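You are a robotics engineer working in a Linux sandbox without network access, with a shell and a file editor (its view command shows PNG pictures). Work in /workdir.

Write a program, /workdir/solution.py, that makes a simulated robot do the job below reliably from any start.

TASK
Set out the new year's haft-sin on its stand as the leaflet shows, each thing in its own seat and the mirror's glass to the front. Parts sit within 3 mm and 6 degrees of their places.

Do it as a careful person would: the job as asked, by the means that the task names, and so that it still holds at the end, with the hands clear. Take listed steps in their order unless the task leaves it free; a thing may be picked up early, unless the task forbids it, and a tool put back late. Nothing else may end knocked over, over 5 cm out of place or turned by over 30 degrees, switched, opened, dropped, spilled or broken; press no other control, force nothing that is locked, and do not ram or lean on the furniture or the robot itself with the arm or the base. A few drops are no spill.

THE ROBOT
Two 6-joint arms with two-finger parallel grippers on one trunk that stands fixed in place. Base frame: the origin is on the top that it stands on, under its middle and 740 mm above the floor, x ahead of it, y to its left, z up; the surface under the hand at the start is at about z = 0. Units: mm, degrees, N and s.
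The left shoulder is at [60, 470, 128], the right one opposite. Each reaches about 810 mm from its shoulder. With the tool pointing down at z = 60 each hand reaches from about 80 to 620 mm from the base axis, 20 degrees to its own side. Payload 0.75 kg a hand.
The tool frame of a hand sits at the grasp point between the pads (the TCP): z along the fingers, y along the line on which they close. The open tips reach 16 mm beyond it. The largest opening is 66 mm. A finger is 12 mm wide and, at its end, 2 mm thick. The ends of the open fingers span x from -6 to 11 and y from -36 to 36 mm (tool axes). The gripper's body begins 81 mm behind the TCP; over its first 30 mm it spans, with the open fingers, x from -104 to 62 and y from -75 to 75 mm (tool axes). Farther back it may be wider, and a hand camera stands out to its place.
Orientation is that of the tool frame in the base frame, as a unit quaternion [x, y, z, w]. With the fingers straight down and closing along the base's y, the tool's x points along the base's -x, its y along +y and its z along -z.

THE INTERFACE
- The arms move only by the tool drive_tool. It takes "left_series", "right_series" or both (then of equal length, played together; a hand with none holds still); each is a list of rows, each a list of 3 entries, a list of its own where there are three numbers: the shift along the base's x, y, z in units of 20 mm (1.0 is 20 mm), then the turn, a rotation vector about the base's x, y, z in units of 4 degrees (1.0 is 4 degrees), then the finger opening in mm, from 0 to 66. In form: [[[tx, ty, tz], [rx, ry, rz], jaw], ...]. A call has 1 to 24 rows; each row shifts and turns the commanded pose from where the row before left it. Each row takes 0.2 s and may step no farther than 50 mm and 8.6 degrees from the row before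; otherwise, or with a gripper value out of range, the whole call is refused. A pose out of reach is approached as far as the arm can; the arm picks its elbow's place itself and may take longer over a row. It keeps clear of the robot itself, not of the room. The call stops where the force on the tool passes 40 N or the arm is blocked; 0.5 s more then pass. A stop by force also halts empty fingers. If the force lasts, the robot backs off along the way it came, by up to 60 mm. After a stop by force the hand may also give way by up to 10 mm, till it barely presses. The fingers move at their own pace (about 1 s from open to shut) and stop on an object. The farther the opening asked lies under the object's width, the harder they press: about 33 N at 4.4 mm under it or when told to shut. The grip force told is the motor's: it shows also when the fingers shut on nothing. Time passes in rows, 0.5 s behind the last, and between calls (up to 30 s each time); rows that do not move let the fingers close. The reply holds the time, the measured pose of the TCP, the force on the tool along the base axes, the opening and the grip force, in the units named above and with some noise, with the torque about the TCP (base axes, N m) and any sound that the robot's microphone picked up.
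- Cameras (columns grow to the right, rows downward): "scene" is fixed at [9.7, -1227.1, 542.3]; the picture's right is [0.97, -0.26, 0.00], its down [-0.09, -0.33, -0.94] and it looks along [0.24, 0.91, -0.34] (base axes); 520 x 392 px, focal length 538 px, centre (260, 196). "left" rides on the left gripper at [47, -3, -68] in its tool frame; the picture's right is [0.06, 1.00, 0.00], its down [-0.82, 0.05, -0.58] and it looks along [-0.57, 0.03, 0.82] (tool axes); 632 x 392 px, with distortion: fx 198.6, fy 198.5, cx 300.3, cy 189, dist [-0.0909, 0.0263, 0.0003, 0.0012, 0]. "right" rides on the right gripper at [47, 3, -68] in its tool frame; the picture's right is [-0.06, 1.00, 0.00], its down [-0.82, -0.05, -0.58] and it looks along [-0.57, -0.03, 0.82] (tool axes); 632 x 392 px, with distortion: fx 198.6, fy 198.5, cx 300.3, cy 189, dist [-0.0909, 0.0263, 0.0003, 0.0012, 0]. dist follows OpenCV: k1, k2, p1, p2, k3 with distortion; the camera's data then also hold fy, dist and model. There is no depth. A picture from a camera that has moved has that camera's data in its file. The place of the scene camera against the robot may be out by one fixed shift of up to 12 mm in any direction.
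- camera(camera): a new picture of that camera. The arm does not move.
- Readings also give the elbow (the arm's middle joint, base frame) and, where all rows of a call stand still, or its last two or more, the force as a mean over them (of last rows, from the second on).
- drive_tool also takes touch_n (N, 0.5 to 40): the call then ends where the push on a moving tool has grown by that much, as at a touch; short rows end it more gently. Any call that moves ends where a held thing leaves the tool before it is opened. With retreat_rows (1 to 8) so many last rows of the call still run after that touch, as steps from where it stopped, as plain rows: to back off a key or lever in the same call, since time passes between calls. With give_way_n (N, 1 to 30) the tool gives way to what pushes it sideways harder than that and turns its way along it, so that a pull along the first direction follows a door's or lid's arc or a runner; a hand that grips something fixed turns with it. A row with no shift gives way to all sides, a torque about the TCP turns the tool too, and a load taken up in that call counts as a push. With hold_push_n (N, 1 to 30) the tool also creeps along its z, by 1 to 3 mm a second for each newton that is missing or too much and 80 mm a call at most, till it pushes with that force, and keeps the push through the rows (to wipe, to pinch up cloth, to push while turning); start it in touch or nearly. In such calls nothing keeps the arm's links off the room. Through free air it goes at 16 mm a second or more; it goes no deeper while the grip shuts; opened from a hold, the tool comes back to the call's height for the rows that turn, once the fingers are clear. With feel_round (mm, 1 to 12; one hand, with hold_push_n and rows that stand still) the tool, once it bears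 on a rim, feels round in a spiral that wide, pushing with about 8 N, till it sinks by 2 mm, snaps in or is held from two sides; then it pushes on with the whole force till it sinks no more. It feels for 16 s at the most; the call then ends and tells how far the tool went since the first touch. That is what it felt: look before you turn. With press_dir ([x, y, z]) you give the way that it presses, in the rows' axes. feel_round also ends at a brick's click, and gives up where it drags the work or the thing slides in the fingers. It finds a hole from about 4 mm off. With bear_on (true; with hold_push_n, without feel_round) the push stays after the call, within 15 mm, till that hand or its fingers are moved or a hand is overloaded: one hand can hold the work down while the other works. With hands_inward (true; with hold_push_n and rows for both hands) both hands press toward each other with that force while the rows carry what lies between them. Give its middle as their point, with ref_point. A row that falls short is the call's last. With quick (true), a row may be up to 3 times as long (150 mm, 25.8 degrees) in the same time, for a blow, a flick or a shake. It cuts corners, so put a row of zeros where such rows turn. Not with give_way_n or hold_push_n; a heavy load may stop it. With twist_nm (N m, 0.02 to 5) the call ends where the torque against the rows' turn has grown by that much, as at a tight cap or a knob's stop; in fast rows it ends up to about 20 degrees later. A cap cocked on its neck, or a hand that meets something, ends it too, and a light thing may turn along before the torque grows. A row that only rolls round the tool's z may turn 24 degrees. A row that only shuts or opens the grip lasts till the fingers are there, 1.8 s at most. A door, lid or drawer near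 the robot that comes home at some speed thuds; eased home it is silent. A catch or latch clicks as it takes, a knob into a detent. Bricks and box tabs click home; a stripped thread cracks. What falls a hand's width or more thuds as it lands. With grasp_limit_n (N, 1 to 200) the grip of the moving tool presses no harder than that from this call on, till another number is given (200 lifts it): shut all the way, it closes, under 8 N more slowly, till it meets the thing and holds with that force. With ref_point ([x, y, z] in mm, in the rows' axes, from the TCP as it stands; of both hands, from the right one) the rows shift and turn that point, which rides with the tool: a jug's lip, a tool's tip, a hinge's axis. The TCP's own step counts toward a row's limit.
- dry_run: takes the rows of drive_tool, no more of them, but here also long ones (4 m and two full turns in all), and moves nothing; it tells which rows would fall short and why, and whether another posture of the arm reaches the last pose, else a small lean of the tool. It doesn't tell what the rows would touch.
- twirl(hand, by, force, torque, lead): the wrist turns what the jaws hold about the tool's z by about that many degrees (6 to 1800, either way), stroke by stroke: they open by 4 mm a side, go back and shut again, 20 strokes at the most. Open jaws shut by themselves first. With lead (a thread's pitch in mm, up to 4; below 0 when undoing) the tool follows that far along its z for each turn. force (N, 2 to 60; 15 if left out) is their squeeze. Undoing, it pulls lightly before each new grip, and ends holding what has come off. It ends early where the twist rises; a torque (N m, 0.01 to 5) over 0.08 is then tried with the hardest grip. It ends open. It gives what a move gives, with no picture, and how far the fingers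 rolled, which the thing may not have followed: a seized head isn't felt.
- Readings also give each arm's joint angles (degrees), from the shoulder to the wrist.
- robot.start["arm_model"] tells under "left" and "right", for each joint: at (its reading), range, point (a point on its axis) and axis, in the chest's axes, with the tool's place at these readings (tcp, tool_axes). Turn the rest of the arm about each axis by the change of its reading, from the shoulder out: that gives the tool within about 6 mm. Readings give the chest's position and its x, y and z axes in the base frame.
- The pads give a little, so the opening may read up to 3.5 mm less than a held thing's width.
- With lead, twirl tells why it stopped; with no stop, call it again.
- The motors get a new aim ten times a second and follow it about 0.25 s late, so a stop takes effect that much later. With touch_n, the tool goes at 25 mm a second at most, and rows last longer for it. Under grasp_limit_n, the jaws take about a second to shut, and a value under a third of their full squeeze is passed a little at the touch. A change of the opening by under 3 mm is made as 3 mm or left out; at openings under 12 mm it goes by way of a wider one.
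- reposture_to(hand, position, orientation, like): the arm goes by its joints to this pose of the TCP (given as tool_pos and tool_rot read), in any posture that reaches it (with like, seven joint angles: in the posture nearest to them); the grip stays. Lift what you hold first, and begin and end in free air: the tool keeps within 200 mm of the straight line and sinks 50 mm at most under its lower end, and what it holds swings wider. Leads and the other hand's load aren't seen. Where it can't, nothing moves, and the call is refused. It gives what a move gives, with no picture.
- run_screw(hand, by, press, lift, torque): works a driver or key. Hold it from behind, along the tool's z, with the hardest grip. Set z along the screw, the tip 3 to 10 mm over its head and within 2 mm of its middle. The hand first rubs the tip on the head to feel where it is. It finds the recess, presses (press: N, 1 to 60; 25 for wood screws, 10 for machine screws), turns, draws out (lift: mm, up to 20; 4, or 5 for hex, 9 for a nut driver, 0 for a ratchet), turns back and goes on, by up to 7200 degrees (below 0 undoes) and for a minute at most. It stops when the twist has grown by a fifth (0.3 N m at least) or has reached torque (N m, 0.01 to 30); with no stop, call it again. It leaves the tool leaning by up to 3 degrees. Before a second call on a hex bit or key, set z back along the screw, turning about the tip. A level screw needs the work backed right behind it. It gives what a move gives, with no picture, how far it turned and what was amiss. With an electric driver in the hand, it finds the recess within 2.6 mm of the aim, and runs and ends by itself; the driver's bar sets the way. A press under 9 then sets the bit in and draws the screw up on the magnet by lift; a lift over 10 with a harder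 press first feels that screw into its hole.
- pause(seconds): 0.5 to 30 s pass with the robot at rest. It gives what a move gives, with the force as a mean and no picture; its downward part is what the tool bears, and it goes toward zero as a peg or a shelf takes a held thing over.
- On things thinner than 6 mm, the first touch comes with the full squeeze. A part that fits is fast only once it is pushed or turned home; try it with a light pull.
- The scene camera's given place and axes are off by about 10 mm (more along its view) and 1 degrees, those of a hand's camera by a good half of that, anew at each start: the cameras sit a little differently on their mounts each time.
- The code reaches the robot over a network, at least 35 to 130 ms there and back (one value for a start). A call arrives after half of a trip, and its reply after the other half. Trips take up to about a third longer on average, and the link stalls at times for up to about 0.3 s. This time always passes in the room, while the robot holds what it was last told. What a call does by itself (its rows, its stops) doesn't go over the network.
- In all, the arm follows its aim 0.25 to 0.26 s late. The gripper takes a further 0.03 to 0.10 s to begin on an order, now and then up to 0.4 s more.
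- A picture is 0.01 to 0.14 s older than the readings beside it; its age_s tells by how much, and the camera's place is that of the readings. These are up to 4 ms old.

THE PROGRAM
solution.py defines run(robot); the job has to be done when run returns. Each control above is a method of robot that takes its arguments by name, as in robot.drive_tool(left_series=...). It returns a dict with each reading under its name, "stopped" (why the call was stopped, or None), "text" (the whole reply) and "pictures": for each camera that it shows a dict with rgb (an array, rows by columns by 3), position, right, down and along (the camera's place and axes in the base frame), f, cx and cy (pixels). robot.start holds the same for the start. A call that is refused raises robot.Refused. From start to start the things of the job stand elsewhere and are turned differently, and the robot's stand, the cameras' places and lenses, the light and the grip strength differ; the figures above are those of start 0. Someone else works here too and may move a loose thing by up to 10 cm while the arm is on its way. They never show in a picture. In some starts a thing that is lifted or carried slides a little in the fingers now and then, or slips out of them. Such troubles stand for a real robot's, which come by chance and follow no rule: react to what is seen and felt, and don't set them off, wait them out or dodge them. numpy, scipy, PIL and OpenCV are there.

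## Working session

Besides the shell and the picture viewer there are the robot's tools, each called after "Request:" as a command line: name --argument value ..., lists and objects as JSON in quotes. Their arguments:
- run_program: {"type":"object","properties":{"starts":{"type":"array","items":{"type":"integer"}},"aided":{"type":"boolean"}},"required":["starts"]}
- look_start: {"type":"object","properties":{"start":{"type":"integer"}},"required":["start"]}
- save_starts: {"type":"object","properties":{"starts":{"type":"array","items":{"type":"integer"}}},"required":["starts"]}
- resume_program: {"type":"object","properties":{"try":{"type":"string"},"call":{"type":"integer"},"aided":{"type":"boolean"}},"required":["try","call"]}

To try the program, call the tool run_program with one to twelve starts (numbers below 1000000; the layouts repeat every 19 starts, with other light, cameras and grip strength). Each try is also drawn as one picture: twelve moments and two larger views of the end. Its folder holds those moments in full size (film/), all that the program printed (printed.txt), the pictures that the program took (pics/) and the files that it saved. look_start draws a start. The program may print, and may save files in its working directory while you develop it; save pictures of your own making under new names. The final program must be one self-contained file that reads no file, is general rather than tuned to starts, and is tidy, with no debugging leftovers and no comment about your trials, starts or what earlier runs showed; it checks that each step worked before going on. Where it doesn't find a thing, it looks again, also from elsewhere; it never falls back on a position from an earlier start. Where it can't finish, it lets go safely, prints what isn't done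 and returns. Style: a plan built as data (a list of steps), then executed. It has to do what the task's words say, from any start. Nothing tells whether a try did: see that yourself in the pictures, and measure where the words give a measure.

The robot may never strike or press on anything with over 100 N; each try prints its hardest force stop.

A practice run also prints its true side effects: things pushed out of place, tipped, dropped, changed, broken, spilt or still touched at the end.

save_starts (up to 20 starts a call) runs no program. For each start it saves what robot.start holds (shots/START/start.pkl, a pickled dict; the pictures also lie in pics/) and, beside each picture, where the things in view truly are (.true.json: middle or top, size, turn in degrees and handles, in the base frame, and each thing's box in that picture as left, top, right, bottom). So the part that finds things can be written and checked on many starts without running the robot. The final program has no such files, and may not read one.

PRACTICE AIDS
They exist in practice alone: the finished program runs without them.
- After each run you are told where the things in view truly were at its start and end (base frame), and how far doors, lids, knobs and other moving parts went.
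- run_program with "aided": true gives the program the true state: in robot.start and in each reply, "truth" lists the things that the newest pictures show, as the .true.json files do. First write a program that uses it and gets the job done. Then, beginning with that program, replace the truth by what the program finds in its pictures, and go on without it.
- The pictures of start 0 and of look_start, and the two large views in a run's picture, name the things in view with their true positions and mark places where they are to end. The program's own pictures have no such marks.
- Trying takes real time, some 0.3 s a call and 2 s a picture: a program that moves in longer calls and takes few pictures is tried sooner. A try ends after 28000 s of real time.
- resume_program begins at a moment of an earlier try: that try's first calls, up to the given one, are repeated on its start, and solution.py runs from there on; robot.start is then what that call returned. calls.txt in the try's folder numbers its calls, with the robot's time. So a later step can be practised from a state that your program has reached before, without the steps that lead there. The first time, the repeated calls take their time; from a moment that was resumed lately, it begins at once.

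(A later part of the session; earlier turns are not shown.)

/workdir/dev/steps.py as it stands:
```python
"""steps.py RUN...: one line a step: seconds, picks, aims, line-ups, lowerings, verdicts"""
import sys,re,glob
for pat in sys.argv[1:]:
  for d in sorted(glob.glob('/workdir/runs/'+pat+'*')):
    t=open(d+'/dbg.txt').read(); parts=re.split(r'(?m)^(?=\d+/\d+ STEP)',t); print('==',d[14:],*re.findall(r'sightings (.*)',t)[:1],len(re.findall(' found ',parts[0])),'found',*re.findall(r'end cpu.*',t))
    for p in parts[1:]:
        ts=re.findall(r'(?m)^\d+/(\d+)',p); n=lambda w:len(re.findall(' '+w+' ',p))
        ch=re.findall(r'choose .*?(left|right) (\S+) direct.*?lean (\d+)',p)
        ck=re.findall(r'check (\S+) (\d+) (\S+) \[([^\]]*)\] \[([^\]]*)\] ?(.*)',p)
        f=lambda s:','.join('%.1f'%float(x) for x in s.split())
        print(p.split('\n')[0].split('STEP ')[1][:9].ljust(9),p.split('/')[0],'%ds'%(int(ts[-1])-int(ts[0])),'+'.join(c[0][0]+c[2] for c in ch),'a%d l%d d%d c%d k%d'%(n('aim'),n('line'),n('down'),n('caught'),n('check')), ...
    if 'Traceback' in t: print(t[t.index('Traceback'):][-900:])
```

```bash
cd /workdir && python dev/steps.py 032_start54 | cut -c1-200; awk '/STEP garlic/{f=1} f' runs/032_start54/dbg.txt | grep -v ' line \| route \| stance \| glide ' | head -60 | cut -c1-230
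```

```text
== 032_start54 [(14, 6), (13, 6)] 16 found end cpu 163.72
left cand 78 71s l20 a2 l4 d1 c1 k1 0.86 108/112 [-0.1,-0.3,1.4,-0.0,0.4,-0.2] T 412,132,33 t0 neighbour candlestick [532.06  66.23   6.54] T 529,68,6 t0
right can 101 37s l40 a3 l9 d1 c0 k1 0.92 126/126 [0.6,-0.7,1.0,0.2,0.0,-0.4] T 413,-113,33 t0
left cand 129 36s l40 a2 l6 d1 c0 k1 0.96 66/68 [-0.2,1.3,0.2,1.0,0.5,-0.1] T 413,132,84 t0
right can 154 41s r15 a2 l5 d1 c0 k1 0.92 31/34 [-0.0,0.6,-2.4,-1.2,1.0,0.0] T 413,-112,84 t0
mirror Tr 178 65s r30 a3 l19 d1 c0 k1 0.92 168/168 [-0.0,0.1,-0.6,0.1,0.5,-0.2] T 412,10,27 t0
oleaster  224 43s r5 a2 l2 d1 c0 k1 0.99 208/209 [-0.9,-0.5,0.6,-0.1,-0.1,-0.3] T 331,-67,15 t0
sprout bo 247 45s l15 a2 l6 d1 c0 k1 0.85 157/162 [-0.0,-0.7,0.2,-0.7,0.0,0.8] T 332,9,15 t0
pudding b 273 60s r20 a2 l6 d1 c0 k1 0.98 230/229 [-0.9,-0.9,0.9,-0.4,0.4,0.5] T 331,85,15 t0
blue egg  300 216s l0+r0+r60+r5 a6 l8 d3 c0 k1 0.52 47/70 [0.8,-0.1,1.0,-2.5,-2.9,0.3] T 336,-132,28 t1 TROUBLE right arm: the blue egg has slipped out
red egg T 388 53s l0 a3 l13 d1 c0 k1 0.86 91/94 [-0.3,-0.3,-0.3,-1.4,-1.4,0.1] T 336,152,28 t1
purple bo 420 46s r0 a3 l9 d1 c0 k1 0.93 250/251 [1.4,0.7,0.1,-0.7,-0.2,-0.2] T 263,-103,15 t0
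coin bowl 449 53s l10 a3 l10 d1 c0 k1 0.98 251/250 [0.5,-0.5,0.1,0.1,-0.2,0.0] T 263,-29,15 t0
yellow bo 481 36s l5 a2 l3 d1 c0 k1 0.95 272/272 [-0.2,0.7,0.2,-0.7,-0.1,0.6] T 262,49,15 t0
sumac bow 503 49s r25 a2 l7 d1 c0 k1 0.92 212/214 [-0.2,-0.2,0.8,-0.5,0.2,0.3] T 262,124,15 t0
garlic Tr 531 40s r0 a2 l2 d1 c0 k3 0.90 106/108 [-2.7,-0.6,1.5,1.5,-1.0,-0.1] T 260,-104,27 t0 TROUBLE the garlic doesn't sit right
coin bowl 555 26s r0 a2 l2 d1 c0 k0
oleaster  573 31s r0 a2 l3 d1 c0 k0
blue egg  593 35s r10 a2 l2 d1 c0 k0 TROUBLE no way
apple Tru 612 50s l0 a2 l7 d1 c0 k1 0.90 65/66 [0.6,-0.6,1.3,0.8,-0.4,-0.2] T 263,48,27 t0
review    641 24s  a0 l0 d0 c0 k12 0.79 177/180 [0.6,-0.4,0.4,1.1,-0.1,-0.5] T 263,48,27 t0
oleaster  652 39s r10 a2 l2 d1 c0 k1 0.95 207/210 [0.4,0.7,1.0,-0.5,0.3,0.3] T 333,-65,15 t0
blue egg  673 47s r10 a3 l11 d1 c0 k1 0.43 44/76 [-0.2,-0.1,2.0,-0.5,0.8,-0.1] T 336,-132,28 t1
coin bowl 704 35s r0 a3 l10 d1 c0 k1 0.93 233/232 [-0.8,-1.5,0.4,0.3,-0.1,0.1] T 261,-29,15 t0
garlic Tr 731 0s  a0 l0 d0 c0 k0
coin bowl 731 25s r5 a2 l2 d1 c0 k0
blue egg  749 30s r10 a2 l2 d1 c0 k0
oleaster  768 35s r10 a2 l2 d1 c0 k0 TROUBLE no way
review    788 35s  a0 l0 d0 c0 k12 0.80 174/174 [0.8,-0.4,0.2,0.8,-0.4,-0.2] T 263,48,27 t0
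oleaster  801 42s r10 a2 l3 d1 c0 k1 0.96 207/206 [-1.1,-1.0,0.9,-0.3,0.4,-0.4] T 331,-67,15 t0
blue egg  823 40s r10 a3 l10 d1 c0 k1 0.68 76/82 [0.5,-0.3,1.7,-0.7,-1.9,0.2] T 336,-132,28 t0
coin bowl 850 34s r0 a2 l3 d1 c0 k1 0.93 239/242 [-0.0,0.4,0.4,0.1,-0.5,-0.2] T 262,-27,15 t0
garlic Tr 873 0s  a0 l0 d0 c0 k0
coin bowl 873 23s r0 a2 l2 d1 c0 k0
oleaster  891 31s r0 a2 l2 d1 c0 k0
blue egg  911 36s r10 a2 l2 d1 c0 k0 TROUBLE no way
review    931 46s  a0 l0 d0 c0 k12 0.79 174/176 [0.7,-0.5,0.2,0.7,-0.1,-0.1] T 263,48,27 t0
531/972 STEP garlic True
531/972 choose garlic right 0.00 direct True lean 0.00 [ 265.13 -104.67   26.75] [0. 0. 1.]
534/980   watch garlic 0.97 63 0.71 [-0.88  3.76  4.96 -0.02  0.03 29.18] [ 329.29 -214.8     5.62] T 327,-214,6 t0
536/982   watch garlic 0.93 68 0.78 [-0.36  0.04  1.11  0.   -0.01  0.35] [ 328.94 -214.75    6.73] T 327,-214,6 t0
538/986   shut 37.80 16.80
540/989   load 0.83 58 27/28 [ 0.36  0.28 -0.43 -0.05 -0.01  0.02] [ 3.5   0.28 10.54] T 326,-213,43 t0
543/996   drift 0.81 342 [-0.48  0.18  0.88  0.1   0.06  0.11]
543/996   load 0.95 69 50/49 [ 0.24 -0.16 -0.32  0.06 -0.08  0.06] [ 3.74  0.13 10.21] T 263,-105,72 t0
543/996   base 0.85 131 [-0.57  0.11  0.08 -0.01  0.01  0.07]
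543/996   aim [2.43 7.55] up 39.52 tilt 0.18 drop 7.19
545/998   drift 0.85 344 [-0.19  0.16  1.19 -0.09  0.25  0.04]
545/998   load 0.95 69 44/43 [ 0.18  0.09 -0.38 -0.02  0.09  0.01] [3.92 0.22 9.84] T 263,-102,40 t1
545/998   base 0.90 172 [-0.87 -0.29 -0.17  0.01 -0.01  0.11]
545/998   aim [0.19 0.09] up 7.33 tilt 1.35 drop 7.56
547/1000   drift 0.87 340 [-0.09  0.16  1.12 -0.14  0.31  0.01]
547/1000   load 0.50 35 25/27 [-2.22 -0.34  1.94 -0.04 -0.   -7.53] [ 1.69 -0.12 11.78] T 262,-104,32 t0
547/1000   base 0.93 253 [-0.9  -0.41 -0.34 -0.01  0.01  0.03]
547/1000   down -2.12 seen [ 1.34 -0.38 -3.98] tilt 0.38
551/1006   drift 0.86 361 [0.01 0.22 0.99 0.07 0.25 0.05]
551/1006   check 0.97 63 44/45 [-2.37 -0.24  0.3   0.04  0.09 31.39] [-2.64 -0.48  1.23  0.11 -0.61 34.09] T 260,-104,27 t0
553/1008   drift 0.91 380 [ 0.27 -0.03  0.57  0.02  0.25 -0.  ]
553/1008   check 1.00 114 92/90 [-2.5  -0.24  0.44  0.08  0.14  1.22] [-2.68 -0.5   1.11  1.46 -0.93  1.02] T 260,-104,27 t0
555/1012   drift 0.89 193 [-0.52 -0.19  0.02  0.03 -0.01 -0.18]
555/1012   check 0.90 128 106/108 [-2.53 -0.28  0.64  0.09  0.11  0.28] [-2.68 -0.57  1.46  1.49 -0.96 -0.1 ] T 260,-104,27 t0
555/1012 TROUBLE the garlic doesn't sit right
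555/1012 STEP coin bowl False
555/1012 choose coin bowl right 10.14 direct False lean 0.00 [136. -20.   0.] [0. 0. 1.]
557/1019   watch coin bowl 0.89 267 0.88 [-0.13 -0.1   1.28 -0.01  0.13  0.97] [265.02 -29.66  16.57] T 263,-29,15 t0
559/1021   watch coin bowl 0.92 315 0.87 [ 0.17  0.12  0.02 -0.07  0.03  0.62] [265.18 -29.57  16.59] T 263,-29,15 t0
561/1024   shut 56.20 21.10
563/1027   load 0.88 293 219/220 [-0.09  0.19  0.47 -0.07 -0.73 -0.09] [ 4.16  0.19 12.63] T 262,-29,51 t1
565/1032   load 0.84 281 235/237 [-0.08  0.05  0.27  0.04  0.01 -0.01] [ 4.08  0.23 12.9 ] T 132,-19,22 t0
565/1032   aim [2.2  5.67] up 24.01 tilt 0.25 drop 0.00
567/1034   load 0.88 296 237/239 [ 0.02 -0.01 -0.06 -0.15  0.04  0.03] [ 4.11  0.22 12.84] T 132,-18,7 t1
567/1034   aim [1.5  0.71] up 9.14 tilt 0.88 drop 0.00
570/1038   load 0.88 295 235/237 [ 0.02 -0.   -0.06  0.16  0.18  0.02] [ 4.12  0.21 12.78] T 132,-18,0 t0
570/1038   down 1.77 seen [-1.57 -0.92  1.83] tilt 0.04
573/1043 STEP oleaster bowl False
573/1043 choose oleaster bowl right 8.56 direct False lean 0.00 [  92. -108.    0.] [0. 0. 1.]
575/1051   watch oleaster bowl 0.94 283 0.45 [ 0.07 -0.14  0.48 -0.05 -0.07 -0.93] [333.64 -67.87  16.19] T 331,-67,15 t0
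577/1053   watch oleaster bowl 0.94 321 0.53 [-0.13 -0.16  0.19 -0.05  0.02 -0.13] [333.51 -68.05  16.38] T 331,-67,15 t0
579/1056   shut 56.20 20.50
581/1059   load 0.93 315 197/197 [ 0.05  0.16  0.43 -0.2  -1.    0.03] [ 5.05  0.16 12.99] T 331,-67,51 t1
584/1067   load 0.96 323 213/214 [-0.04  0.06  0.22  0.22  0.17  0.02] [ 5.01  0.23 13.22] T 89,-105,21 t0
584/1067   aim [1.21 5.7 ] up 23.68 tilt 0.28 drop 0.00
587/1070   load 0.98 331 216/216 [ 0.04 -0.02 -0.05 -0.06  0.12  0.05] [ 5.05  0.21 13.17] T 91,-104,6 t1
587/1070   aim [-0.33 -0.38] up 9.09 tilt 1.10 drop 0.00
590/1074   load 0.97 329 213/213 [-0.01 -0.01 -0.06  0.11 -0.13 -0.02] [ 5.05  0.2  13.1 ] T 90,-106,0 t0
590/1074   down 2.09 seen [ 1.48 -0.21  2.15] tilt 0.33
593/1078 STEP blue egg False
593/1078 choose blue egg right 10.94 direct False lean 10.00 [114.  68.   0.] [0. 0. 1.]
595/1086   watch blue egg 0.75 114 0.93 [-0.98  0.29  0.44  2.42  2.93 -0.31] [ 338.25 -133.25   30.44] T 336,-132,28 t1
597/1087   watch blue egg 0.78 136 0.92 [ 0.14 -0.08  0.68  0.01  0.01 -0.18] [ 338.39 -133.33   31.12] T 336,-132,28 t1
599/1091   shut 35.90 20.80
601/1094   load 0.80 156 128/129 [ 0.09 -0.02  0.27 -0.21 -0.3   0.05] [ 3.79 -0.02 12.15] T 336,-133,65 t1
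604/1102   load 0.83 162 145/146 [-0.13 -0.01  0.62 -0.09  0.18  0.  ] [ 3.65 -0.03 12.77] T 111,69,21 t1
604/1102   aim [0.33 4.95] up 24.51 tilt 0.23 drop 0.00
606/1104   load 0.86 166 144/145 [-0.02 -0.05 -0.    0.12 -0.04 -0.03] [ 3.63 -0.08 12.77] T 111,71,3 t1
606/1104   aim [-0.02 -0.83] up 6.33 tilt 0.52 drop 0.00
609/1108   load 0.86 167 144/144 [-0.02  0.01 -0.01 -0.01  0.05  0.02] [ 3.62 -0.08 12.76] T 111,71,0 t1
```

```bash
cd /workdir && cat src/b_shape.py
```

```text
# -------------------------------------------------------------------- shapes

@dataclass(eq=False)
class Piece:
    """A convex part of a thing, or a flat patch (decal) on such a part."""
    points: np.ndarray
    colour: str
    decals: list = field(default_factory=list)
    dark: bool = False      # it looks darker than whatever lies round it
    crisp: bool = True      # its border with the thing's other pieces shows
    floor: float = -np.inf  # its outline is only true above this height,
    mouth: float = 0        # or where it is seen through an opening of this radius there

    def faces(self, eye):
        a, b, c = self.points[np.arange(3) * len(self.points) // 3]
        return np.cross(b - a, c - a) @ (eye - a) > 0

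    def shows(self, points, eye):
        shown = points[:, 2] > self.floor
        if self.mouth and eye[2] > self.floor:
            level = points + (eye - points) * (self.floor - points[:, 2:]) / (eye[2] - points[:, 2:])
            shown |= length(level[:, :2], axis=1) < self.mouth
        return shown


def sunk(shape, depth, mouth=0):
    """A shape whose lowest part is down in a seat."""
    return [replace(piece, floor=max(piece.floor, depth), mouth=mouth, decals=sunk(piece.decals, depth, mouth))
            for piece in shape]


def ring(radius, z, x=0.0, y=0.0, count=40):
    angles = np.arange(count) * 2 * np.pi / count
    return np.c_[x + radius * np.cos(angles), y + radius * np.sin(angles), np.full(count, z)]


def lathed(colour, *profile, at=(0, 0), decals=(), **looks):
    """A piece turned about an upright axis through (radius, height) points."""
    return Piece(np.vstack([ring(*point, *at) for point in profile]), colour, list(decals), **looks)


def polygon(*corners):
    """Points along a polygon's sides, close enough together to be cut off behind a camera."""
    corners = np.array(corners, float)
    return np.vstack([np.linspace(a, b, int(length(b - a) / 10) + 1, endpoint=False)
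                      for a, b in zip(corners, np.roll(corners, -1, 0))])


def rectangle(x0, x1, y0, y1, z):
    return polygon((x0, y0, z), (x1, y0, z), (x1, y1, z), (x0, y1, z))


def block(colour, x0, x1, y0, y1, z0, z1, decals=(), **looks):
    top = rectangle(x0, x1, y0, y1, z1)
    return Piece(np.vstack([rectangle(x0, x1, y0, y1, z0), top]), colour,
                 [Piece(top, colour), *decals], **looks)


def finger_shape(jaw, sections):
    """Both fingers from (z, x from, x to, inner y, outer y) cuts, y beyond the opening."""
    points = np.array([(x, jaw / 2 + y, z) for z, x0, x1, y0, y1 in sections
                       for x in (x0, x1) for y in (y0, y1)])
    return [Piece(points * [1, side, 1], "finger", dark=True, floor=sections[-1][0] + 2)
            for side in (1, -1)]


def arch(x, *corners):
    """The corners of a pointed arch that faces the front, from its (y, z) corners on one side."""
    return np.array([(x, -y, z) for y, z in corners] + [(x, y, z) for y, z in corners[-2::-1]])


def mirror_shape():
    rim = [(49.3, 19), (49.3, 100.5), (35.3, 128), (0, 149.8)]
    glass = arch(-5.8, (41.3, 26), (41.3, 96.7), (29.5, 120), (0, 138.7))
    return [Piece(np.vstack([arch(x, *rim) for x in (-5.8, 5.8)]), "gold",
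                  [Piece(glass, "any", floor=30)], floor=24)]


def garlic_shape():
    """Eight cloves under a neck."""
    angles = np.radians(np.linspace(-22.5, 22.5, 5))
    ridge = np.c_[np.cos(angles), np.sin(angles), 0 * angles] * (1 + 0.046 * np.cos(8 * angles))[:, None]
    profile = [(0, 0), (8.9, 0), (16.7, 5.6), (19.8, 14.3), (16.5, 25.1), (5.7, 32.6)]
    clove = np.vstack([radius * ridge + z * Z for radius, z in profile])
    return ([Piece(carry(frame(rotation=turn(Z, 45 * number)), clove), "lilac", crisp=False) for number in range(8)]
            + [lathed("lilac", profile[-1], (2.8, 40.2), crisp=False)])


def stand_shape():
    def hole(outline):
        return Piece(outline, "wood", dark=True)

    board = [hole(ring(SEAT_RADIUS, BOARD_TOP, x, y)) for x, ys in BOWL_ROWS for y in ys]
    step = [hole(ring(SEAT_RADIUS, STEP_TOP, BACK_ROW, side * STICK_Y)) for side in (1, -1)]
    slot = hole(rectangle(BACK_ROW - 4.1, BACK_ROW + 4.1, -25.3, 25.3, STEP_TOP))
    cups = [lathed("gold", (8, 25), (20.2, 38), (20.2, 39.7), at=(0, side * CUP_Y), floor=36)
            for side in (1, -1)]
    return [block("wood", -108, 108, -168, 168, TRAY_TOP, BOARD_TOP, board, dark=True, floor=10),
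            block("wood", 44.1, 108, -168, 168, BOARD_TOP, STEP_TOP, step + [slot], dark=True), *cups]


FINGERTIP = [(14.7, -1.0, 8.8, 0, 1.7), (-20, -13.9, 15.6, 3.6, 17.5)]
FINGER_PARTS = [[FINGERTIP[0], (-36, -19.8, 19, 5.2, 25)],
                [(-32, -19, 19, 4.8, 25), (-45, -24, 26, 5, 45), (-75, -34, 26, 6, 50)]]

# The stand, in its own axes: origin on the table under its middle, x to its back.
TRAY_TOP, BOARD_TOP, STEP_TOP = 6.0, 23.7, 41.5
FRONT_ROW, MIDDLE_ROW, BACK_ROW = -73.9, -3.9, 76.1
BOWL_ROWS = [(FRONT_ROW, (-114, -38, 38, 114)), (MIDDLE_ROW, (-76, 0, 76))]
SEAT_RADIUS, SEAT_DEPTH, STICK_Y, CUP_Y = 16.4, 8.5, 122.1, 142.0
STAND = stand_shape()


@dataclass(eq=False)
class Kind:
    """A kind of thing, in its own axes: origin under its foot, z up."""
    name: str
    shape: list
    signs: list          # (colour, points) to know it by; "not red" is for points round it
    radius: float
    height: float
    hold: float          # the height at which it is gripped
    width: float         # how wide it is there
    squeeze: float       # the force that it is gripped with
    count: int = 1
    round: bool = True
    stands: bool = True  # without a holder or a seat
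    spins: tuple = (0,)  # turns about its axis that make it look different
    holds: tuple = ()    # other heights at which it can be gripped once it has fallen

    @property
    def points(self):
        return np.vstack([piece.points for piece in self.shape])

    @property
    def body(self):
        """Signs that hold however it lies: points all through it, and its telling colours."""
        colours = {p.colour for piece in self.shape for p in (piece, *piece.decals)} - {"any", "white", "brown"}
        inner = np.vstack([0.8 * piece.points + 0.2 * piece.points.mean(0) for piece in self.shape])
        return [(" or ".join(sorted(colours)), inner[np.linspace(0, len(inner) - 1, 53).astype(int)])]

    def resting(self, rotation):
        """Its pose on a level floor, turned like this, with its middle over the origin."""
        middle = rotation[:, 2] * self.height / 2
        return frame((-middle[0], -middle[1], -(self.points @ rotation[2]).min()), rotation)

    def rests(self):
        """A round thing's poses on a level floor: upright, and on each side that it may come to lie on."""
        radii, heights = length(self.points[:, :2], axis=1), self.points[:, 2]
        hull = cv2.convexHull(np.float32(np.c_[np.r_[radii, -radii], np.r_[heights, heights]]))[:, 0]
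        tilts = {round(np.degrees(np.arctan2(up, out)) / 8) * 8
                 for out, up in np.roll(hull, -1, 0) - hull if up >= 0 and np.hypot(out, up) > 4.5}
        return [self.resting(turn(Z, heading) @ turn(Y, tilt))
                for tilt in tilts | {0} for heading in (range(0, 360, 10) if 0 < tilt < 175 else [0])]


def spots(*rings):
    return np.vstack([ring(radius, z, count=12 if radius > 5 else 3) for radius, z in rings])


def bowl(name, glaze, filling, height=34, *heap):
    rim = [Piece(ring(28.1, 34.2), glaze), Piece(ring(24.9, 34.2), filling, dark=filling in ("wine", "grass"))]
    shape = [lathed(glaze, (15.8, 0.3), (15.8, 9.8), crisp=False),
             lathed(glaze, (15.8, 9.8), (26.1, 17), (28.1, 22), (28.1, 34.2), decals=rim), *heap]
    signs = [(filling, spots((5, 34), (18, 34))), (glaze, spots((26.5, 34))),
             ("not " + filling, spots((40, 34)))]
    return Kind(name, shape, signs, 28.3, height, hold=27, width=56.2, squeeze=28)


def egg(name, paint):
    heights, radii = [0, 4, 10, 17, 25, 33, 40, 45, 48], [7, 12, 16.8, 18.9, 18.7, 16.2, 13, 8.4, 2]
    cuts = [0, 14.8, 17.8, 22.7, 27.1, 34.3, 36.5, 48]
    shape = [lathed(colour, *[(np.interp(z, heights, radii), z)
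                              for z in [low, high] + [z for z in heights if low < z < high]])
             for colour, low, high in zip([paint, "gold"] * 4, cuts, cuts[1:])]
    signs = [(paint, spots((2, 42), (9, 41))), ("not " + paint, spots((26, 28)))]
    return Kind(name, shape, signs, 19, 48, hold=20, width=37.8, squeeze=22)


APPLE = Kind("apple", [lathed("red", (8.7, 0), (17.9, 8.6), (21.2, 20), (19, 33)),
                       lathed("red", (19, 33), (10.6, 38.8)), lathed("any", (0.9, 36), (0.9, 42), dark=True)],
             [("red", spots((4, 30), (12, 28), (18, 24))), ("not red", spots((28, 22)))],
             21.3, 42, hold=27, width=41, squeeze=18)
GARLIC = Kind("garlic", garlic_shape(),
              [("lilac", spots((4, 24), (10, 20), (16, 16))), ("not lilac", spots((27, 16)))],
              21, 40, hold=21.5, width=39, squeeze=18, spins=np.arange(0, 45, 7.5))
STICK = Kind("candlestick",
             [lathed("gold", (15.8, 0), (15.8, 8), crisp=False, decals=[Piece(ring(15.8, 8), "gold")]),
              lathed("gold", (7, 14), (8.1, 22), (6.2, 32), crisp=False),
              lathed("gold", (6.2, 32), (9.2, 41), (6, 46), crisp=False),
              lathed("gold", (17, 48.5), (17, 50.5)),
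              lathed("gold", (10.6, 50.5), (10.6, 66.5), crisp=False,
                     decals=[Piece(ring(10.6, 66.5), "gold"), Piece(ring(6.9, 64.5), "any", dark=True)])],
             [("gold", spots((2, 25), (13, 50))), ("gold", spots((11, 4))), ("gold", spots((9, 65))),
              ("not gold", spots((25, 56)))],
             17, 67, hold=61, width=21.2, squeeze=25, count=2, holds=(24,))
CANDLE = Kind("candle", [lathed("red", (5.9, 0), (6.2, 77.5), (2.4, 85.3))],
              [("red", spots((2, 55), (2, 75))), ("red", spots((2, 28), (2, 40))),
               ("not red", spots((16, 75)))],
              6.5, 90, hold=66, width=12.4, squeeze=18, count=2, stands=False, holds=(50, 34))
MIRROR = Kind("mirror", mirror_shape(),
              [("gold", arch(0, (31, 124), (15, 135), (0, 144))),
               ("gold", [(0, 45, z) for z in range(40, 110, 15)]),
               ("gold", [(0, -45, z) for z in range(40, 110, 15)])],
              50, 150, hold=140, width=11.6, squeeze=33, round=False, stands=False)
COIN_BOWL = bowl("coin bowl", "blue", "gold", 37)
SUMAC_BOWL = bowl("sumac bowl", "white", "wine", 41)
PURPLE_BOWL = bowl("purple bowl", "purple", "purple")
YELLOW_BOWL = bowl("yellow bowl", "gold", "gold")
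PUDDING_BOWL = bowl("pudding bowl", "pink", "brown")
OLEASTER_BOWL = bowl("oleaster bowl", "green", "brown", 42)
SPROUT_BOWL = bowl("sprout bowl", "teal", "grass", 62,
                   lathed("pink", (22.5, 42), (22.5, 45.4), decals=[Piece(ring(22.5, 45.4), "grass", dark=True)]),
                   lathed("grass", (21, 45.4), (23, 60), floor=np.inf))
RED_EGG, BLUE_EGG = egg("red egg", "red"), egg("blue egg", "blue")
KINDS = [STICK, CANDLE, MIRROR, OLEASTER_BOWL, SPROUT_BOWL, PUDDING_BOWL, BLUE_EGG, RED_EGG,
         PURPLE_BOWL, COIN_BOWL, YELLOW_BOWL, SUMAC_BOWL, GARLIC, APPLE]


@dataclass(eq=False)
class Thing:
    """A thing in the room, and where it was last seen."""
    kind: Kind
    pose: np.ndarray
    home: np.ndarray = None  # its pose when it last stood beside the stand

    @property
    def place(self):
        return self.pose[:3, 3]

    @property
    def middle(self):
        return carry(self.pose, Z * self.kind.height / 2)

    @property
    def heights(self):
        return carry(self.pose, self.kind.points)[:, 2]

    @property
    def toppled(self):
        return bool(angle_between(self.pose[:3, 2], Z) > 20)
```

```bash
cd /workdir && python dev/ends.py 027 028 030 031 032 2>&1 | cut -c1-260; for d in runs/028* runs/030* runs/031* runs/032*; do awk '/STEP garlic True|STEP apple True/{f=1} /STEP review/{f=0} f' $d/dbg.txt | grep ' down \| check ' | cut -c1-140 | head -6; done | sed 's/^[0-9]*\/[0-9]* *//' | head -70
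```

```text
white sumac bowl       14 mean [0.11 0.36 0.  ] sd [0.67 0.81 0.  ] max 2.3 0.0
small yellow bowl      14 mean [-0.31  0.36  0.  ] sd [0.77 0.81 0.  ] max 1.5 0.0
blue coin bowl         13 mean [-0.1   0.08  0.  ] sd [0.68 0.73 0.  ] max 1.5 0.0
small purple bowl      14 mean [-0.03 -0.07  0.  ] sd [0.7 0.8 0. ] max 1.5 0.0
pink pudding bowl      13 mean [-0.02  0.38  0.  ] sd [0.83 0.74 0.  ] max 1.5 0.0
teal sprout bowl       14 mean [0.11 0.   0.  ] sd [0.41 0.85 0.  ] max 2.0 0.0
green oleaster bowl    14 mean [-0.1   0.21  0.  ] sd [0.53 0.77 0.  ] max 2.0 0.0
small red apple        14 mean [-0.17  0.14  0.  ] sd [1.39 0.83 0.  ] max 3.1 0.0
     3,-1,t0 -1,2,t0 1,0,t0 -0,0,t0 -1,0,t0 -2,0,t0 -1,1,t0 -0,-1,t0 -2,1,t0 -0,0,t0 2,-1,t0 -1,0,t0 -0,1,t0 1,0,t0
garlic bulb            14 mean [ 0.19 -0.07  0.14] sd [0.59 1.03 0.35] max 2.0 1.0
     1,0,t0 -0,-2,t0 -0,1,t0 -0,0,t0 1,1,t1 1,0,t1 -0,1,t0 1,1,t0 -0,-1,t0 -0,0,t0 1,1,t0 -0,-1,t0 -0,-2,t0 -1,0,t0
red wooden egg         14 mean [0.   0.07 0.57] sd [0.   0.26 0.49] max 1.0 1.0
     0,0,t1 0,0,t1 0,1,t1 0,0,t1 0,0,t1 0,0,t0 0,0,t1 0,0,t0 0,0,t1 0,0,t0 0,0,t0 0,0,t0 0,0,t0 0,0,t1
blue wooden egg        13 mean [0.   0.15 0.92] sd [0.   0.36 0.92] max 1.0 3.0
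     0,0,t0 0,0,t0 0,1,t1 0,0,t1 0,0,t0 0,0,t1 0,1,t3 0,0,t1 0,0,t2 0,0,t0 0,0,t0 0,0,t1 0,0,t2
arched mirror          16 mean [-0.04  0.38  0.  ] sd [0.24 0.48 0.  ] max 1.0 0.0
brass candlestick      34 mean [ 0.16 -0.01  0.  ] sd [0.7  0.73 0.  ] max 1.4 0.0
red candle             30 mean [0.07 0.02 0.  ] sd [0.69 0.76 0.  ] max 1.6 0.0
down 1.17 seen [2.18 0.64 1.39] tilt 0.83
down -0.43 seen [ 0.91  0.03 -0.45] tilt 0.38
check 0.98 60 51/52 [ 0.75  0.22  0.27  0.06 -0.05  1.03] [ 0.7   0.01  0.85  1.65 -0.62  0.78] T 262,-104,27 t0
down -0.36 seen [ 0.45 -0.01 -0.47] tilt 0.13
check 0.92 94 62/64 [ 0.08 -0.61  0.55  0.36  0.18 -0.11] [-0.15 -0.33  1.27  1.33  0.87 -0.07] T 262,48,27 t0
down 1.17 seen [0.68 1.19 1.02] tilt 0.51
check 0.98 53 42/45 [ 0.87  0.95  0.36  0.03 -0.03 -0.57] [ 0.86  0.89  0.71 -0.38  0.83 -0.39] T 263,-103,26 t1
down 0.16 seen [-0.07 -0.45  0.38] tilt 0.58
check 0.83 81 51/55 [-0.51 -0.12  0.5   0.25  0.14  0.01] [-0.71  0.27  1.46  1.69  0.26  0.03] T 261,48,27 t0
down 0.90 seen [ 1.21 -0.65  0.68] tilt 0.44
check 0.98 60 50/51 [ 1.41 -0.43  0.   -0.08 -0.13 -0.06] [ 1.38 -0.32 -0.05 -1.39 -0.74 -0.18] T 263,-104,26 t1
down -1.23 seen [-0.78  0.14 -1.36] tilt 0.37
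check 0.74 78 49/54 [-1.48  0.83  0.52  0.26  0.18 -0.1 ] [-1.75  1.18  3.05  0.35  0.1  -0.25] T 260,48,27 t0
down 0.12 seen [1.17 0.58 0.34] tilt 0.61
check 1.00 62 49/50 [ 0.52  1.01  0.18  0.03 -0.07 -0.04] [ 0.46  0.9   0.27  1.98 -1.32 -0.13] T 262,-103,27 t0
down 1.39 seen [1.57 0.41 1.21] tilt 0.89
down 1.25 seen [ 0.64 -0.21  1.3 ] tilt 0.79
check 0.83 87 60/63 [-1.15 -0.28  0.4   0.3   0.07  0.29] [-1.63  0.34  1.42  1.22  0.78  0.12] T 261,49,27 t0
down 1.18 seen [ 0.79 -0.53  0.93] tilt 0.24
check 0.98 58 46/48 [ 0.79  0.67  0.38 -0.01 -0.06 -0.31] [ 0.76  0.63  0.73 -1.13  0.02 -0.49] T 263,-3,27 t0
down 1.06 seen [ 0.32 -0.8   0.6 ] tilt 0.22
check 0.88 92 62/65 [-0.03 -0.52  0.36  0.26  0.14 -0.33] [-0.12 -0.35  0.72  1.08  0.34 -0.08] T 262,147,27 t0
down 1.11 seen [ 0.02 -0.19  1.14] tilt 0.25
check 0.96 52 43/43 [ 0.37 -0.68 -0.12 -0.03 -0.02  0.08] [ 0.46 -0.68 -0.33  0.19  0.25 -0.08] T 262,-105,27 t0
down 1.91 seen [ 0.53 -0.77  1.39] tilt 0.35
check 1.00 52 41/44 [ 0.66 -0.24 -0.22 -0.   -0.07 -0.36] [ 0.74 -0.15 -0.78  0.65 -0.92 -0.39] T 262,-104,27 t0
down 1.25 seen [ 0.93 -0.33  1.42] tilt 0.16
check 0.87 78 47/51 [-0.27  0.17  0.45  0.22 -0.03  0.03] [-0.63  0.73  1.88  1.61  0.11  0.35] T 262,48,27 t0
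down -0.19 seen [ 0.06 -0.7  -0.21] tilt 0.79
check 0.83 86 59/62 [ 0.17 -0.05  0.64  0.3  -0.03 -0.02] [ 0.17  0.17  1.18  1.11 -0.72 -0.04] 
down 0.91 seen [1.04 0.02 0.43] tilt 0.34
check 1.00 57 46/47 [ 0.54  0.16  0.02  0.02 -0.05 -0.48] [ 0.49  0.12 -0.11  1.4  -1.67 -0.8 ] T 263,-103,27 t0
down -0.12 seen [ 0.62 -0.95  0.11] tilt 0.16
check 0.83 80 49/52 [ 0.98 -0.96  0.62  0.26  0.12 -0.11] [ 0.83 -0.63  1.5   1.29  1.23 -0.01] T 264,47,27 t0
down -0.09 seen [-0.74 -0.44 -0.09] tilt 0.60
check 0.98 58 48/50 [-0.26 -0.72  0.18 -0.01 -0.02 -0.21] [-0.39 -0.87  0.66  0.99 -1.04 -0.17] T 262,-105,27 t0
down -1.07 seen [-0.59 -0.2  -0.98] tilt 0.10
check 0.81 76 48/50 [-0.75  0.27  0.29  0.33 -0.05  0.12] [-0.87  0.82  2.52  0.93 -1.5   0.1 ] T 261,48,27 t0
down 0.20 seen [-0.52 -0.87 -0.05] tilt 0.64
check 1.00 57 42/41 [ 0.67 -1.27 -0.01 -0.07 -0.11  0.31] [ 0.59 -1.33  0.15 -0.52 -0.61  0.14] T 262,-6,27 t0
down 0.93 seen [ 1.63 -0.09  1.14] tilt 0.34
down 0.09 seen [-0.29  0.39  0.22] tilt 0.32
check 0.82 94 69/69 [ 0.61  0.13  0.41  0.13  0.16 -0.01] [ 0.49  0.4   1.02  0.69  0.48 -0.21] T 262,149,27 t0
down -2.12 seen [ 1.34 -0.38 -3.98] tilt 0.38
check 0.97 63 44/45 [-2.37 -0.24  0.3   0.04  0.09 31.39] [-2.64 -0.48  1.23  0.11 -0.61 34.09] T 260,-104,27 t0
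check 1.00 114 92/90 [-2.5  -0.24  0.44  0.08  0.14  1.22] [-2.68 -0.5   1.11  1.46 -0.93  1.02] T 260,-104,27 t0
check 0.90 128 106/108 [-2.53 -0.28  0.64  0.09  0.11  0.28] [-2.68 -0.57  1.46  1.49 -0.96 -0.1 ] T 260,-104,27 t0
down 1.77 seen [-1.57 -0.92  1.83] tilt 0.04
down 2.09 seen [ 1.48 -0.21  2.15] tilt 0.33
```

```bash
cd /workdir && cat dev/rec.py dev/resume.py; cat dev/x_top.py | head -40; sed -n '548,557p' runs/032_start54/calls.txt | cut -c1-120
```

```text
import pickle,traceback,time
np.set_printoptions(precision=2,suppress=True,linewidth=200)
class Rec:
    now=0; calls=0; truth=None
    def __init__(s,r):
        s._r=r; s.start=r.start; s.Refused=r.Refused; s.f=open('log.pkl','wb'); pickle.dump(r.start,s.f); Rec.truth=r.start.get('truth')
    def __getattr__(s,name):
        def call(**kw):
            o=getattr(s._r,name)(**kw); Rec.now=o.get('t',Rec.now); Rec.calls+=1; Rec.last=o
            if 'truth' in o: Rec.truth=o['truth']
            e=dict(o); e['pictures']={k:{a:b for a,b in p.items() if a!='rgb'} for k,p in o.get('pictures',{}).items()}
            pickle.dump((name,kw,e),s.f); s.f.flush(); return o
        return call
def note(*a):
    with open('dbg.txt','a') as f: print('%d/%.0f'%(Rec.calls,Rec.now),*[('%.2f'%x if isinstance(x,(float,np.floating)) else x) for x in a],file=f)
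def recorded(run):
    def wrapped(robot):
        try: run(Rec(robot))
        except Exception: note(traceback.format_exc()); raise
        note('end cpu',time.process_time())
    return wrapped
def truth(kind,pose):
    T=Rec.truth
    if isinstance(T,dict): T=T.get('things')
    if not T: return ''
    key={'red egg':'red wooden','blue egg':'blue wooden','candle':'red candle'}.get(kind.name,kind.name)
    c=[t for t in T if key in t['name'] and 'holder' not in t['name']]
    if not c: return 'T-'
    t=min(c,key=lambda t:length(np.array(t['centre'][:2])-pose[:2,3]))
    return 'T %g,%g,%g t%g'%(*t['centre'][:2],t['foot_top_z'][0],t['tilt'])
def dump(arm):
    J=Rec.job
    with open('state.pkl','ab') as f: pickle.dump((Rec.calls,dict(stand=J.stand,holders=J.holders,homes=[t.home for t in J.things],things=[(t.kind.name,t.pose) for t in J.things],done={k:J.things.index(t) for k,t in getattr(J,'done',{}).items() if t in J.things},arms=[dict(joints=a.joints,opening=a.opening,flaws=a.flaws,correction=a.correction,adrift=a.adrift,sag=a.sag,grip=a.grip,first_grip=a.first_grip,load=J.things.index(a.load) if a.load else None) for a in J.arms])),f)
def resumed(robot,run,call):
    """the job as it stood at a picture of an earlier try"""
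    f=open(f'/workdir/runs/{run}/state.pkl','rb')
    while True:
        k,S=pickle.load(f)
        if k==call: break
    f=open(f'/workdir/runs/{run}/log.pkl','rb'); start=pickle.load(f); L=[pickle.load(f) for _ in range(call)]
    J=Job.__new__(Job); J.arms=[]; Rec.job=J
    J.stand=S['stand']; J.surveyed=True; J.holders=S['holders']; J.lost=[]; J.vanished=[]; J.shunned=[]
    J.things=[Thing(next(k for k in KINDS if k.name==n),p) for n,p in S['things']]; J.done={k:J.things[i] for k,i in S['done'].items()}
    for t,h in zip(J.things,S['homes']): t.home=h
    for side,d in zip(('left','right'),S['arms']):
        a=Arm.__new__(Arm); a.robot,a.side=robot,side; m=start['arm_model'][side]
        a.linkage=Linkage(np.add(start['chest position'],m['point'][1]),np.sign(m['axis'][0][2])); a.sag=np.zeros(6); a.jaw=OPEN; a.clamped=0; a.load=None; first=True
        for n,kw,o in L:
            if n=='pause' and first: a.read(o); q0=a.joints
            if n=='camera' and kw['camera']==side and first: a.mount=inverse(a.linkage.forward(q0))@camera_pose(o['pictures'][side]); first=False
            if n=='reposture_to' and kw['hand']==side: a.command=frame(kw['position'],Rotation.from_quat(kw['orientation']).as_matrix())
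            if n=='drive_tool' and side+'_series' in kw:
                for t,r,a.jaw in kw[side+'_series']: a.command=nudged(a.command,np.r_[np.array(t)*20,np.array(r)*4])
                if o['stopped']: a.read(o); a.command=a.linkage.forward(a.joints)
        a.__dict__.update(d); a.load=None if d['load'] is None else J.things[d['load']]; J.arms.append(a)
    return J
_perform=Job.perform
def topple(J,step,rng):
    th=J.thing_for(step); k=th.kind; note('STEP','drop',step.name)
    grip,price=grips(th); take=np.array([J.stances_at(a,th,Seat(settled(th)),grip)[1]+price for a in J.arms]); side,n=np.unravel_index(take.argmin(),take.shape); arm=J.arms[side]
    J.pick(arm,th,grip[n])
    for _ in range(200):
        h=rng.uniform(0,360); T=nudged(arm.tool,np.r_[rng.uniform(-25,25,2),rng.uniform(-10,5) if k is not CANDLE else rng.uniform(-10,0),turn(Z,h)@X*rng.uniform(45,65)],PINCH)
        if k is CANDLE: T=shifted(T,(-0,rng.choice([-45,45]),0))
        if strain(arm,T[None])[0]<12 and clearance(*body_balls(arm,arm.joints_for(T)[None],OPEN),J.obstacles(arm))[0]>8:
            try: J.travel(arm,T); break
            except NoWay: pass
    else: note('TROUBLE','no drop pose')
    arm.set_jaw(min(k.width+20,OPEN)); arm.load=None; J.lost.append(th); robot=arm.robot; robot.pause(seconds=2); robot.camera(camera='scene'); note('  dropped',truth(k,th.pose))
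    arm.glide(shifted(arm.tool,Z*40))
def perform(J,step,direct=True):
    if not hasattr(J,'rng'):
        J.seed=int(abs(J.arms[0].robot.start['left_tool_pos'][0])*10); J.rng=np.random.default_rng(J.seed); J.dropped=set()
    if direct and step.kind.round and step.name not in J.dropped and J.rng.random()<.5:
        try: topple(J,step,J.rng)
        except Trouble as e: note('TROUBLE','drop',e)
        with suppress(Trouble): J.recover()
    J.dropped.add(step.name)
    _perform(J,step,direct)
Job.perform=perform
548 1001.8 s drive_tool
549 1003.3 s drive_tool
550 1005.7 s drive_tool
551 1005.8 s camera
552 1008.0 s drive_tool
553 1008.1 s camera
554 1012.0 s drive_tool
555 1012.0 s camera
556 1019.4 s drive_tool
557 1019.4 s camera
```

```bash
cd /workdir && cat dev/lib.py; grep -n "def surest" -B12 -A12 src/c_view.py
```

```text
import glob,pickle,warnings,numpy as np
for f in sorted(glob.glob('/workdir/src/[a-z]_*.py')): exec(compile(open(f).read(),f,'exec'),globals())
from vw import sheet,load
from replay import Player,End
def note(*a):
    if LOUD[0]: print(*[("%.2f"%x if isinstance(x,(float,np.floating)) else x) for x in a])
LOUD=[True]
np.set_printoptions(precision=2,suppress=True,linewidth=200)
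def mkview(l):
    v=View(l['pic'],None,l['o'][l['side']+'_opening']); p,R,tp,tR=l['cam']; v.pose=frame(p,R); v.tool=frame(tp,tR); return v
def show(view,items=(),box=None,sc=2,gam=1,free=None):
    im=(255*np.clip(view.tones@inverse(TONES)*.8,0,1)**gam).astype(np.uint8)
    x0,y0,x1,y1=(0,0,*view.size) if box is None else [int(a) for a in box]
    im=cv2.warpAffine(im,np.array([[sc,0,-x0*sc],[0,sc,-y0*sc]],float),(int((x1-x0)*sc),int((y1-y0)*sc)),flags=cv2.INTER_CUBIC)
    for k,(shape,pose) in enumerate(items):
        P,n,pc=view.outline(shape,pose,view.inside if free is None else free)
        for u in view.project(carry(pose,P)) if len(P) else []:
            a=np.rint((u-[x0,y0])*sc).astype(int)
            if 0<=a[0]<im.shape[1] and 0<=a[1]<im.shape[0]: im[a[1]:a[1]+(2 if sc>1.5 else 1),a[0]:a[0]+(2 if sc>1.5 else 1)]=(0,255,0) if pc[0].colour not in('green','teal') else (255,0,255)
    return im
def around(view,P,half_mm):
    c=view.project(np.array(P,float)); h=half_mm*198/max(20,carry(inverse(view.pose),np.array(P,float))[2]); return [c[0]-h,c[1]-h,c[0]+h,c[1]+h],h
def shapefit(make,par,obs,spread,iters=(4,3,3,2,2,2),fixed=(),psig=3.):
    """obs: dicts with looks, pose; make(par,ob)->shape.  Refines par and the poses together."""
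    par=dict(par); keys=[k for k in par if k not in fixed]; p0=dict(par)
    for ob in obs: ob.setdefault('anchor',ob['pose'].copy())
    def dist(view,shape,pose,idx,pts):
        flat=[p for s in shape for p in [s]+s.decals]; H={id(p):px for p,px,_ in view.hulls(shape,pose)}; out=np.zeros(len(pts))
        for i in np.unique(idx):
            px=H.get(id(flat[i]))
            if px is None: continue
            s=np.roll(px,-1,0)-px; L=length(s,axis=1); g=L>1e-6; n=s[g,::-1]*[1,-1]/L[g,None]
            out[idx==i]=(pts[idx==i]@n.T-(px[g]*n).sum(1)).max(1)
        return out
    for reach in iters:
        Hs=np.eye(len(keys))/psig**2; bs=np.array([(p0[k]-par[k]) for k in keys])/psig**2; errs=[]
        for ob in obs:
            sh=make(par,ob); flat=[p for s in sh for p in [s]+s.decals]; M=[]
            for view,free in ob['looks']:
                P,n,pc=view.outline(sh,ob['pose'],free)
                if not len(P): continue
                px=view.project(carry(ob['pose'],P)); d,st=view.edges(px,n,np.array([p.dark for p in pc]),reach)
                M.append((view,np.array([flat.index(p) for p in pc]),px+n*d[:,None],np.minimum(st/.12,1)))
            ob['sol']=None
            if not M: continue
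            f=lambda s,T:np.concatenate([dist(v,s,T,i,p) for v,i,p,w in M])
            e=f(sh,ob['pose']); W=np.concatenate([m[3] for m in M])/(1+(e/(.3*reach))**2)**2; errs.append(e); ob['share']=(abs(e)<.9).mean()
            J=np.stack([(f(sh,nudged(ob['pose'],d*.05))-e)/.05 for d in np.eye(6)],1)
            Jg=np.stack([(f(make({**par,k:par[k]+.05},ob),ob['pose'])-e)/.05 for k in keys],1)
            Pr=np.diag(1/np.square(ob.get('spread',spread))); Ai=inverse(J.T@(J*W[:,None])+Pr); B=J.T@(Jg*W[:,None]); b=-J.T@(W*e)+Pr@offset(ob['anchor'],ob['pose'])
            Hs+=Jg.T@(Jg*W[:,None])-B.T@Ai@B; bs+=-Jg.T@(W*e)-B.T@Ai@b; ob['sol']=(Ai,B,b)
        dg=np.linalg.solve(Hs,bs)
        for k,x in zip(keys,dg): par[k]+=x
        for ob in obs:
            if ob['sol']: Ai,B,b=ob['sol']; ob['pose']=nudged(ob['pose'],Ai@(b-B@dg))
    e=np.concatenate(errs); sd=np.sqrt(np.diag(inverse(Hs)))
    print('share %.2f med %.2f'%((abs(e)<.9).mean(),np.median(abs(e))),' '.join('%s=%.2f(%.1f)'%(k,par[k],s) for k,s in zip(keys,sd)))
    return par
def readlog(run):
    f=open(f'/workdir/runs/{run}/log.pkl','rb'); start=pickle.load(f); L=[]
    while True:
        try: L.append(pickle.load(f))
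        except (EOFError,pickle.UnpicklingError): return start,L
def q6(o,side): return np.array(o[side+'_joint angles'])[[0,1,3,4,5,6]]
def tool_read(o,side): return frame(o[side+'_tool_pos'],Rotation.from_quat(o[side+'_tool_rot']).as_matrix())
import re,copy
class Past:
    """views of a recorded run, located with the calibration that it found"""
    def __init__(s,run):
        s.P=P=Player(run); s.arms={k:Arm(P,k) for k in ('left','right')}; s.txt=t=open(P.dir+'/dbg.txt').read()
        m=list(re.finditer(r'calibrated \[([^\]]*)\][^\n]*\n *\[\[([^\]]*)\]\s*\[([^\]]*)\]',t))[-1]; n=lambda x:np.array(x.split(),float)
        s.stand=level_pose(*n(m[1])); s.arms['left'].flaws=n(m[2]); s.arms['right'].flaws=n(m[3]); s.states={}
        try:
            f=open(P.dir+'/state.pkl','rb')
            while True: k,v=pickle.load(f); s.states[k]=v
        except (EOFError,FileNotFoundError,pickle.UnpicklingError): pass
    def calls(s,pat): return [int(l.split('/')[0]) for l in s.txt.splitlines() if re.search(pat,l)]
    def view(s,call):
        k=call-1; n,kw,o=s.P.L[k]; assert n=='camera',n; side=kw['camera']; arm=s.arms[side]; p=o['pictures'][side]; p=dict(p,rgb=cv2.imread(p['file'])[:,:,::-1].copy())
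        j=k
        while side+'_opening' not in s.P.L[j][2]: j-=1
        v=arm.locate(View(p,arm.linkage.solve(camera_pose(p)@inverse(arm.mount)),s.P.L[j][2][side+'_opening'])); v.arm=arm; v.truth=o.get('truth'); return v
    def close(s,call):
        v=s.view(call); v.pose,v.tool=v.arm.eye(),np.eye(4); return v
def nums(l,k): return np.array(re.findall(r'\[([^\]]*)\]',l)[k].split(),float)
def crop(v,items,P,half,size=300,**k):
    box,h=around(v,P,half); return show(v,items,box,size/2/h,**k)
def dump(a): pass
def truth(*a): return ''
class Rec: last={'left_finger_force':0,'right_finger_force':0}
def job_at(A,call):
    S=A.states[call]; J=Job.__new__(Job); J.arms=list(A.arms.values()); J.stand=S['stand']; J.surveyed=True; J.holders=S.get('holders',[]); J.lost=[]; J.vanished=[]; J.shunned=[]
    J.things=[Thing(next(k for k in KINDS if k.name==n),p) for n,p in S['things']]; J.done={k:J.things[i] for k,i in S['done'].items()}
    for a,d in zip(J.arms,S['arms']): a.__dict__.update(d); a.load=None if d['load'] is None else J.things[d['load']]
    return J
186-    """A pose fitted to edges, what they tell of it, and how many agree in place and in colour."""
187-    pose: np.ndarray
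188-    information: np.ndarray
189-    hits: int = 0
190-    share: float = 0.0
191-    merit: float = 0.0
192-
193-
194-def best_of(fits):
195-    return max(fits, key=lambda fit: fit.merit)
196-
197-
198:def surest(fit, freer):
199-    """A fit, unless one that was left more freedom is clearly better."""
200-    return freer if freer.merit > 1.12 * fit.merit + 3 else fit
201-
202-
203-def edge_scores(looks, shape, guess, poses, blur):
204-    """How well the outlines for poses near a guess lie on the pictures' edges."""
205-    scores = -1e-6 * length(offset(poses, guess), axis=1)
206-    for view, free in looks:
207-        points, normals, pieces = view.outline(shape, guess, free, spacing=2 + 2 * blur)
208-        if len(points):
209-            pixels = view.pixels(carry(inverse(view.pose) @ poses, points))
210-            dark = np.array([piece.dark for piece in pieces])
```

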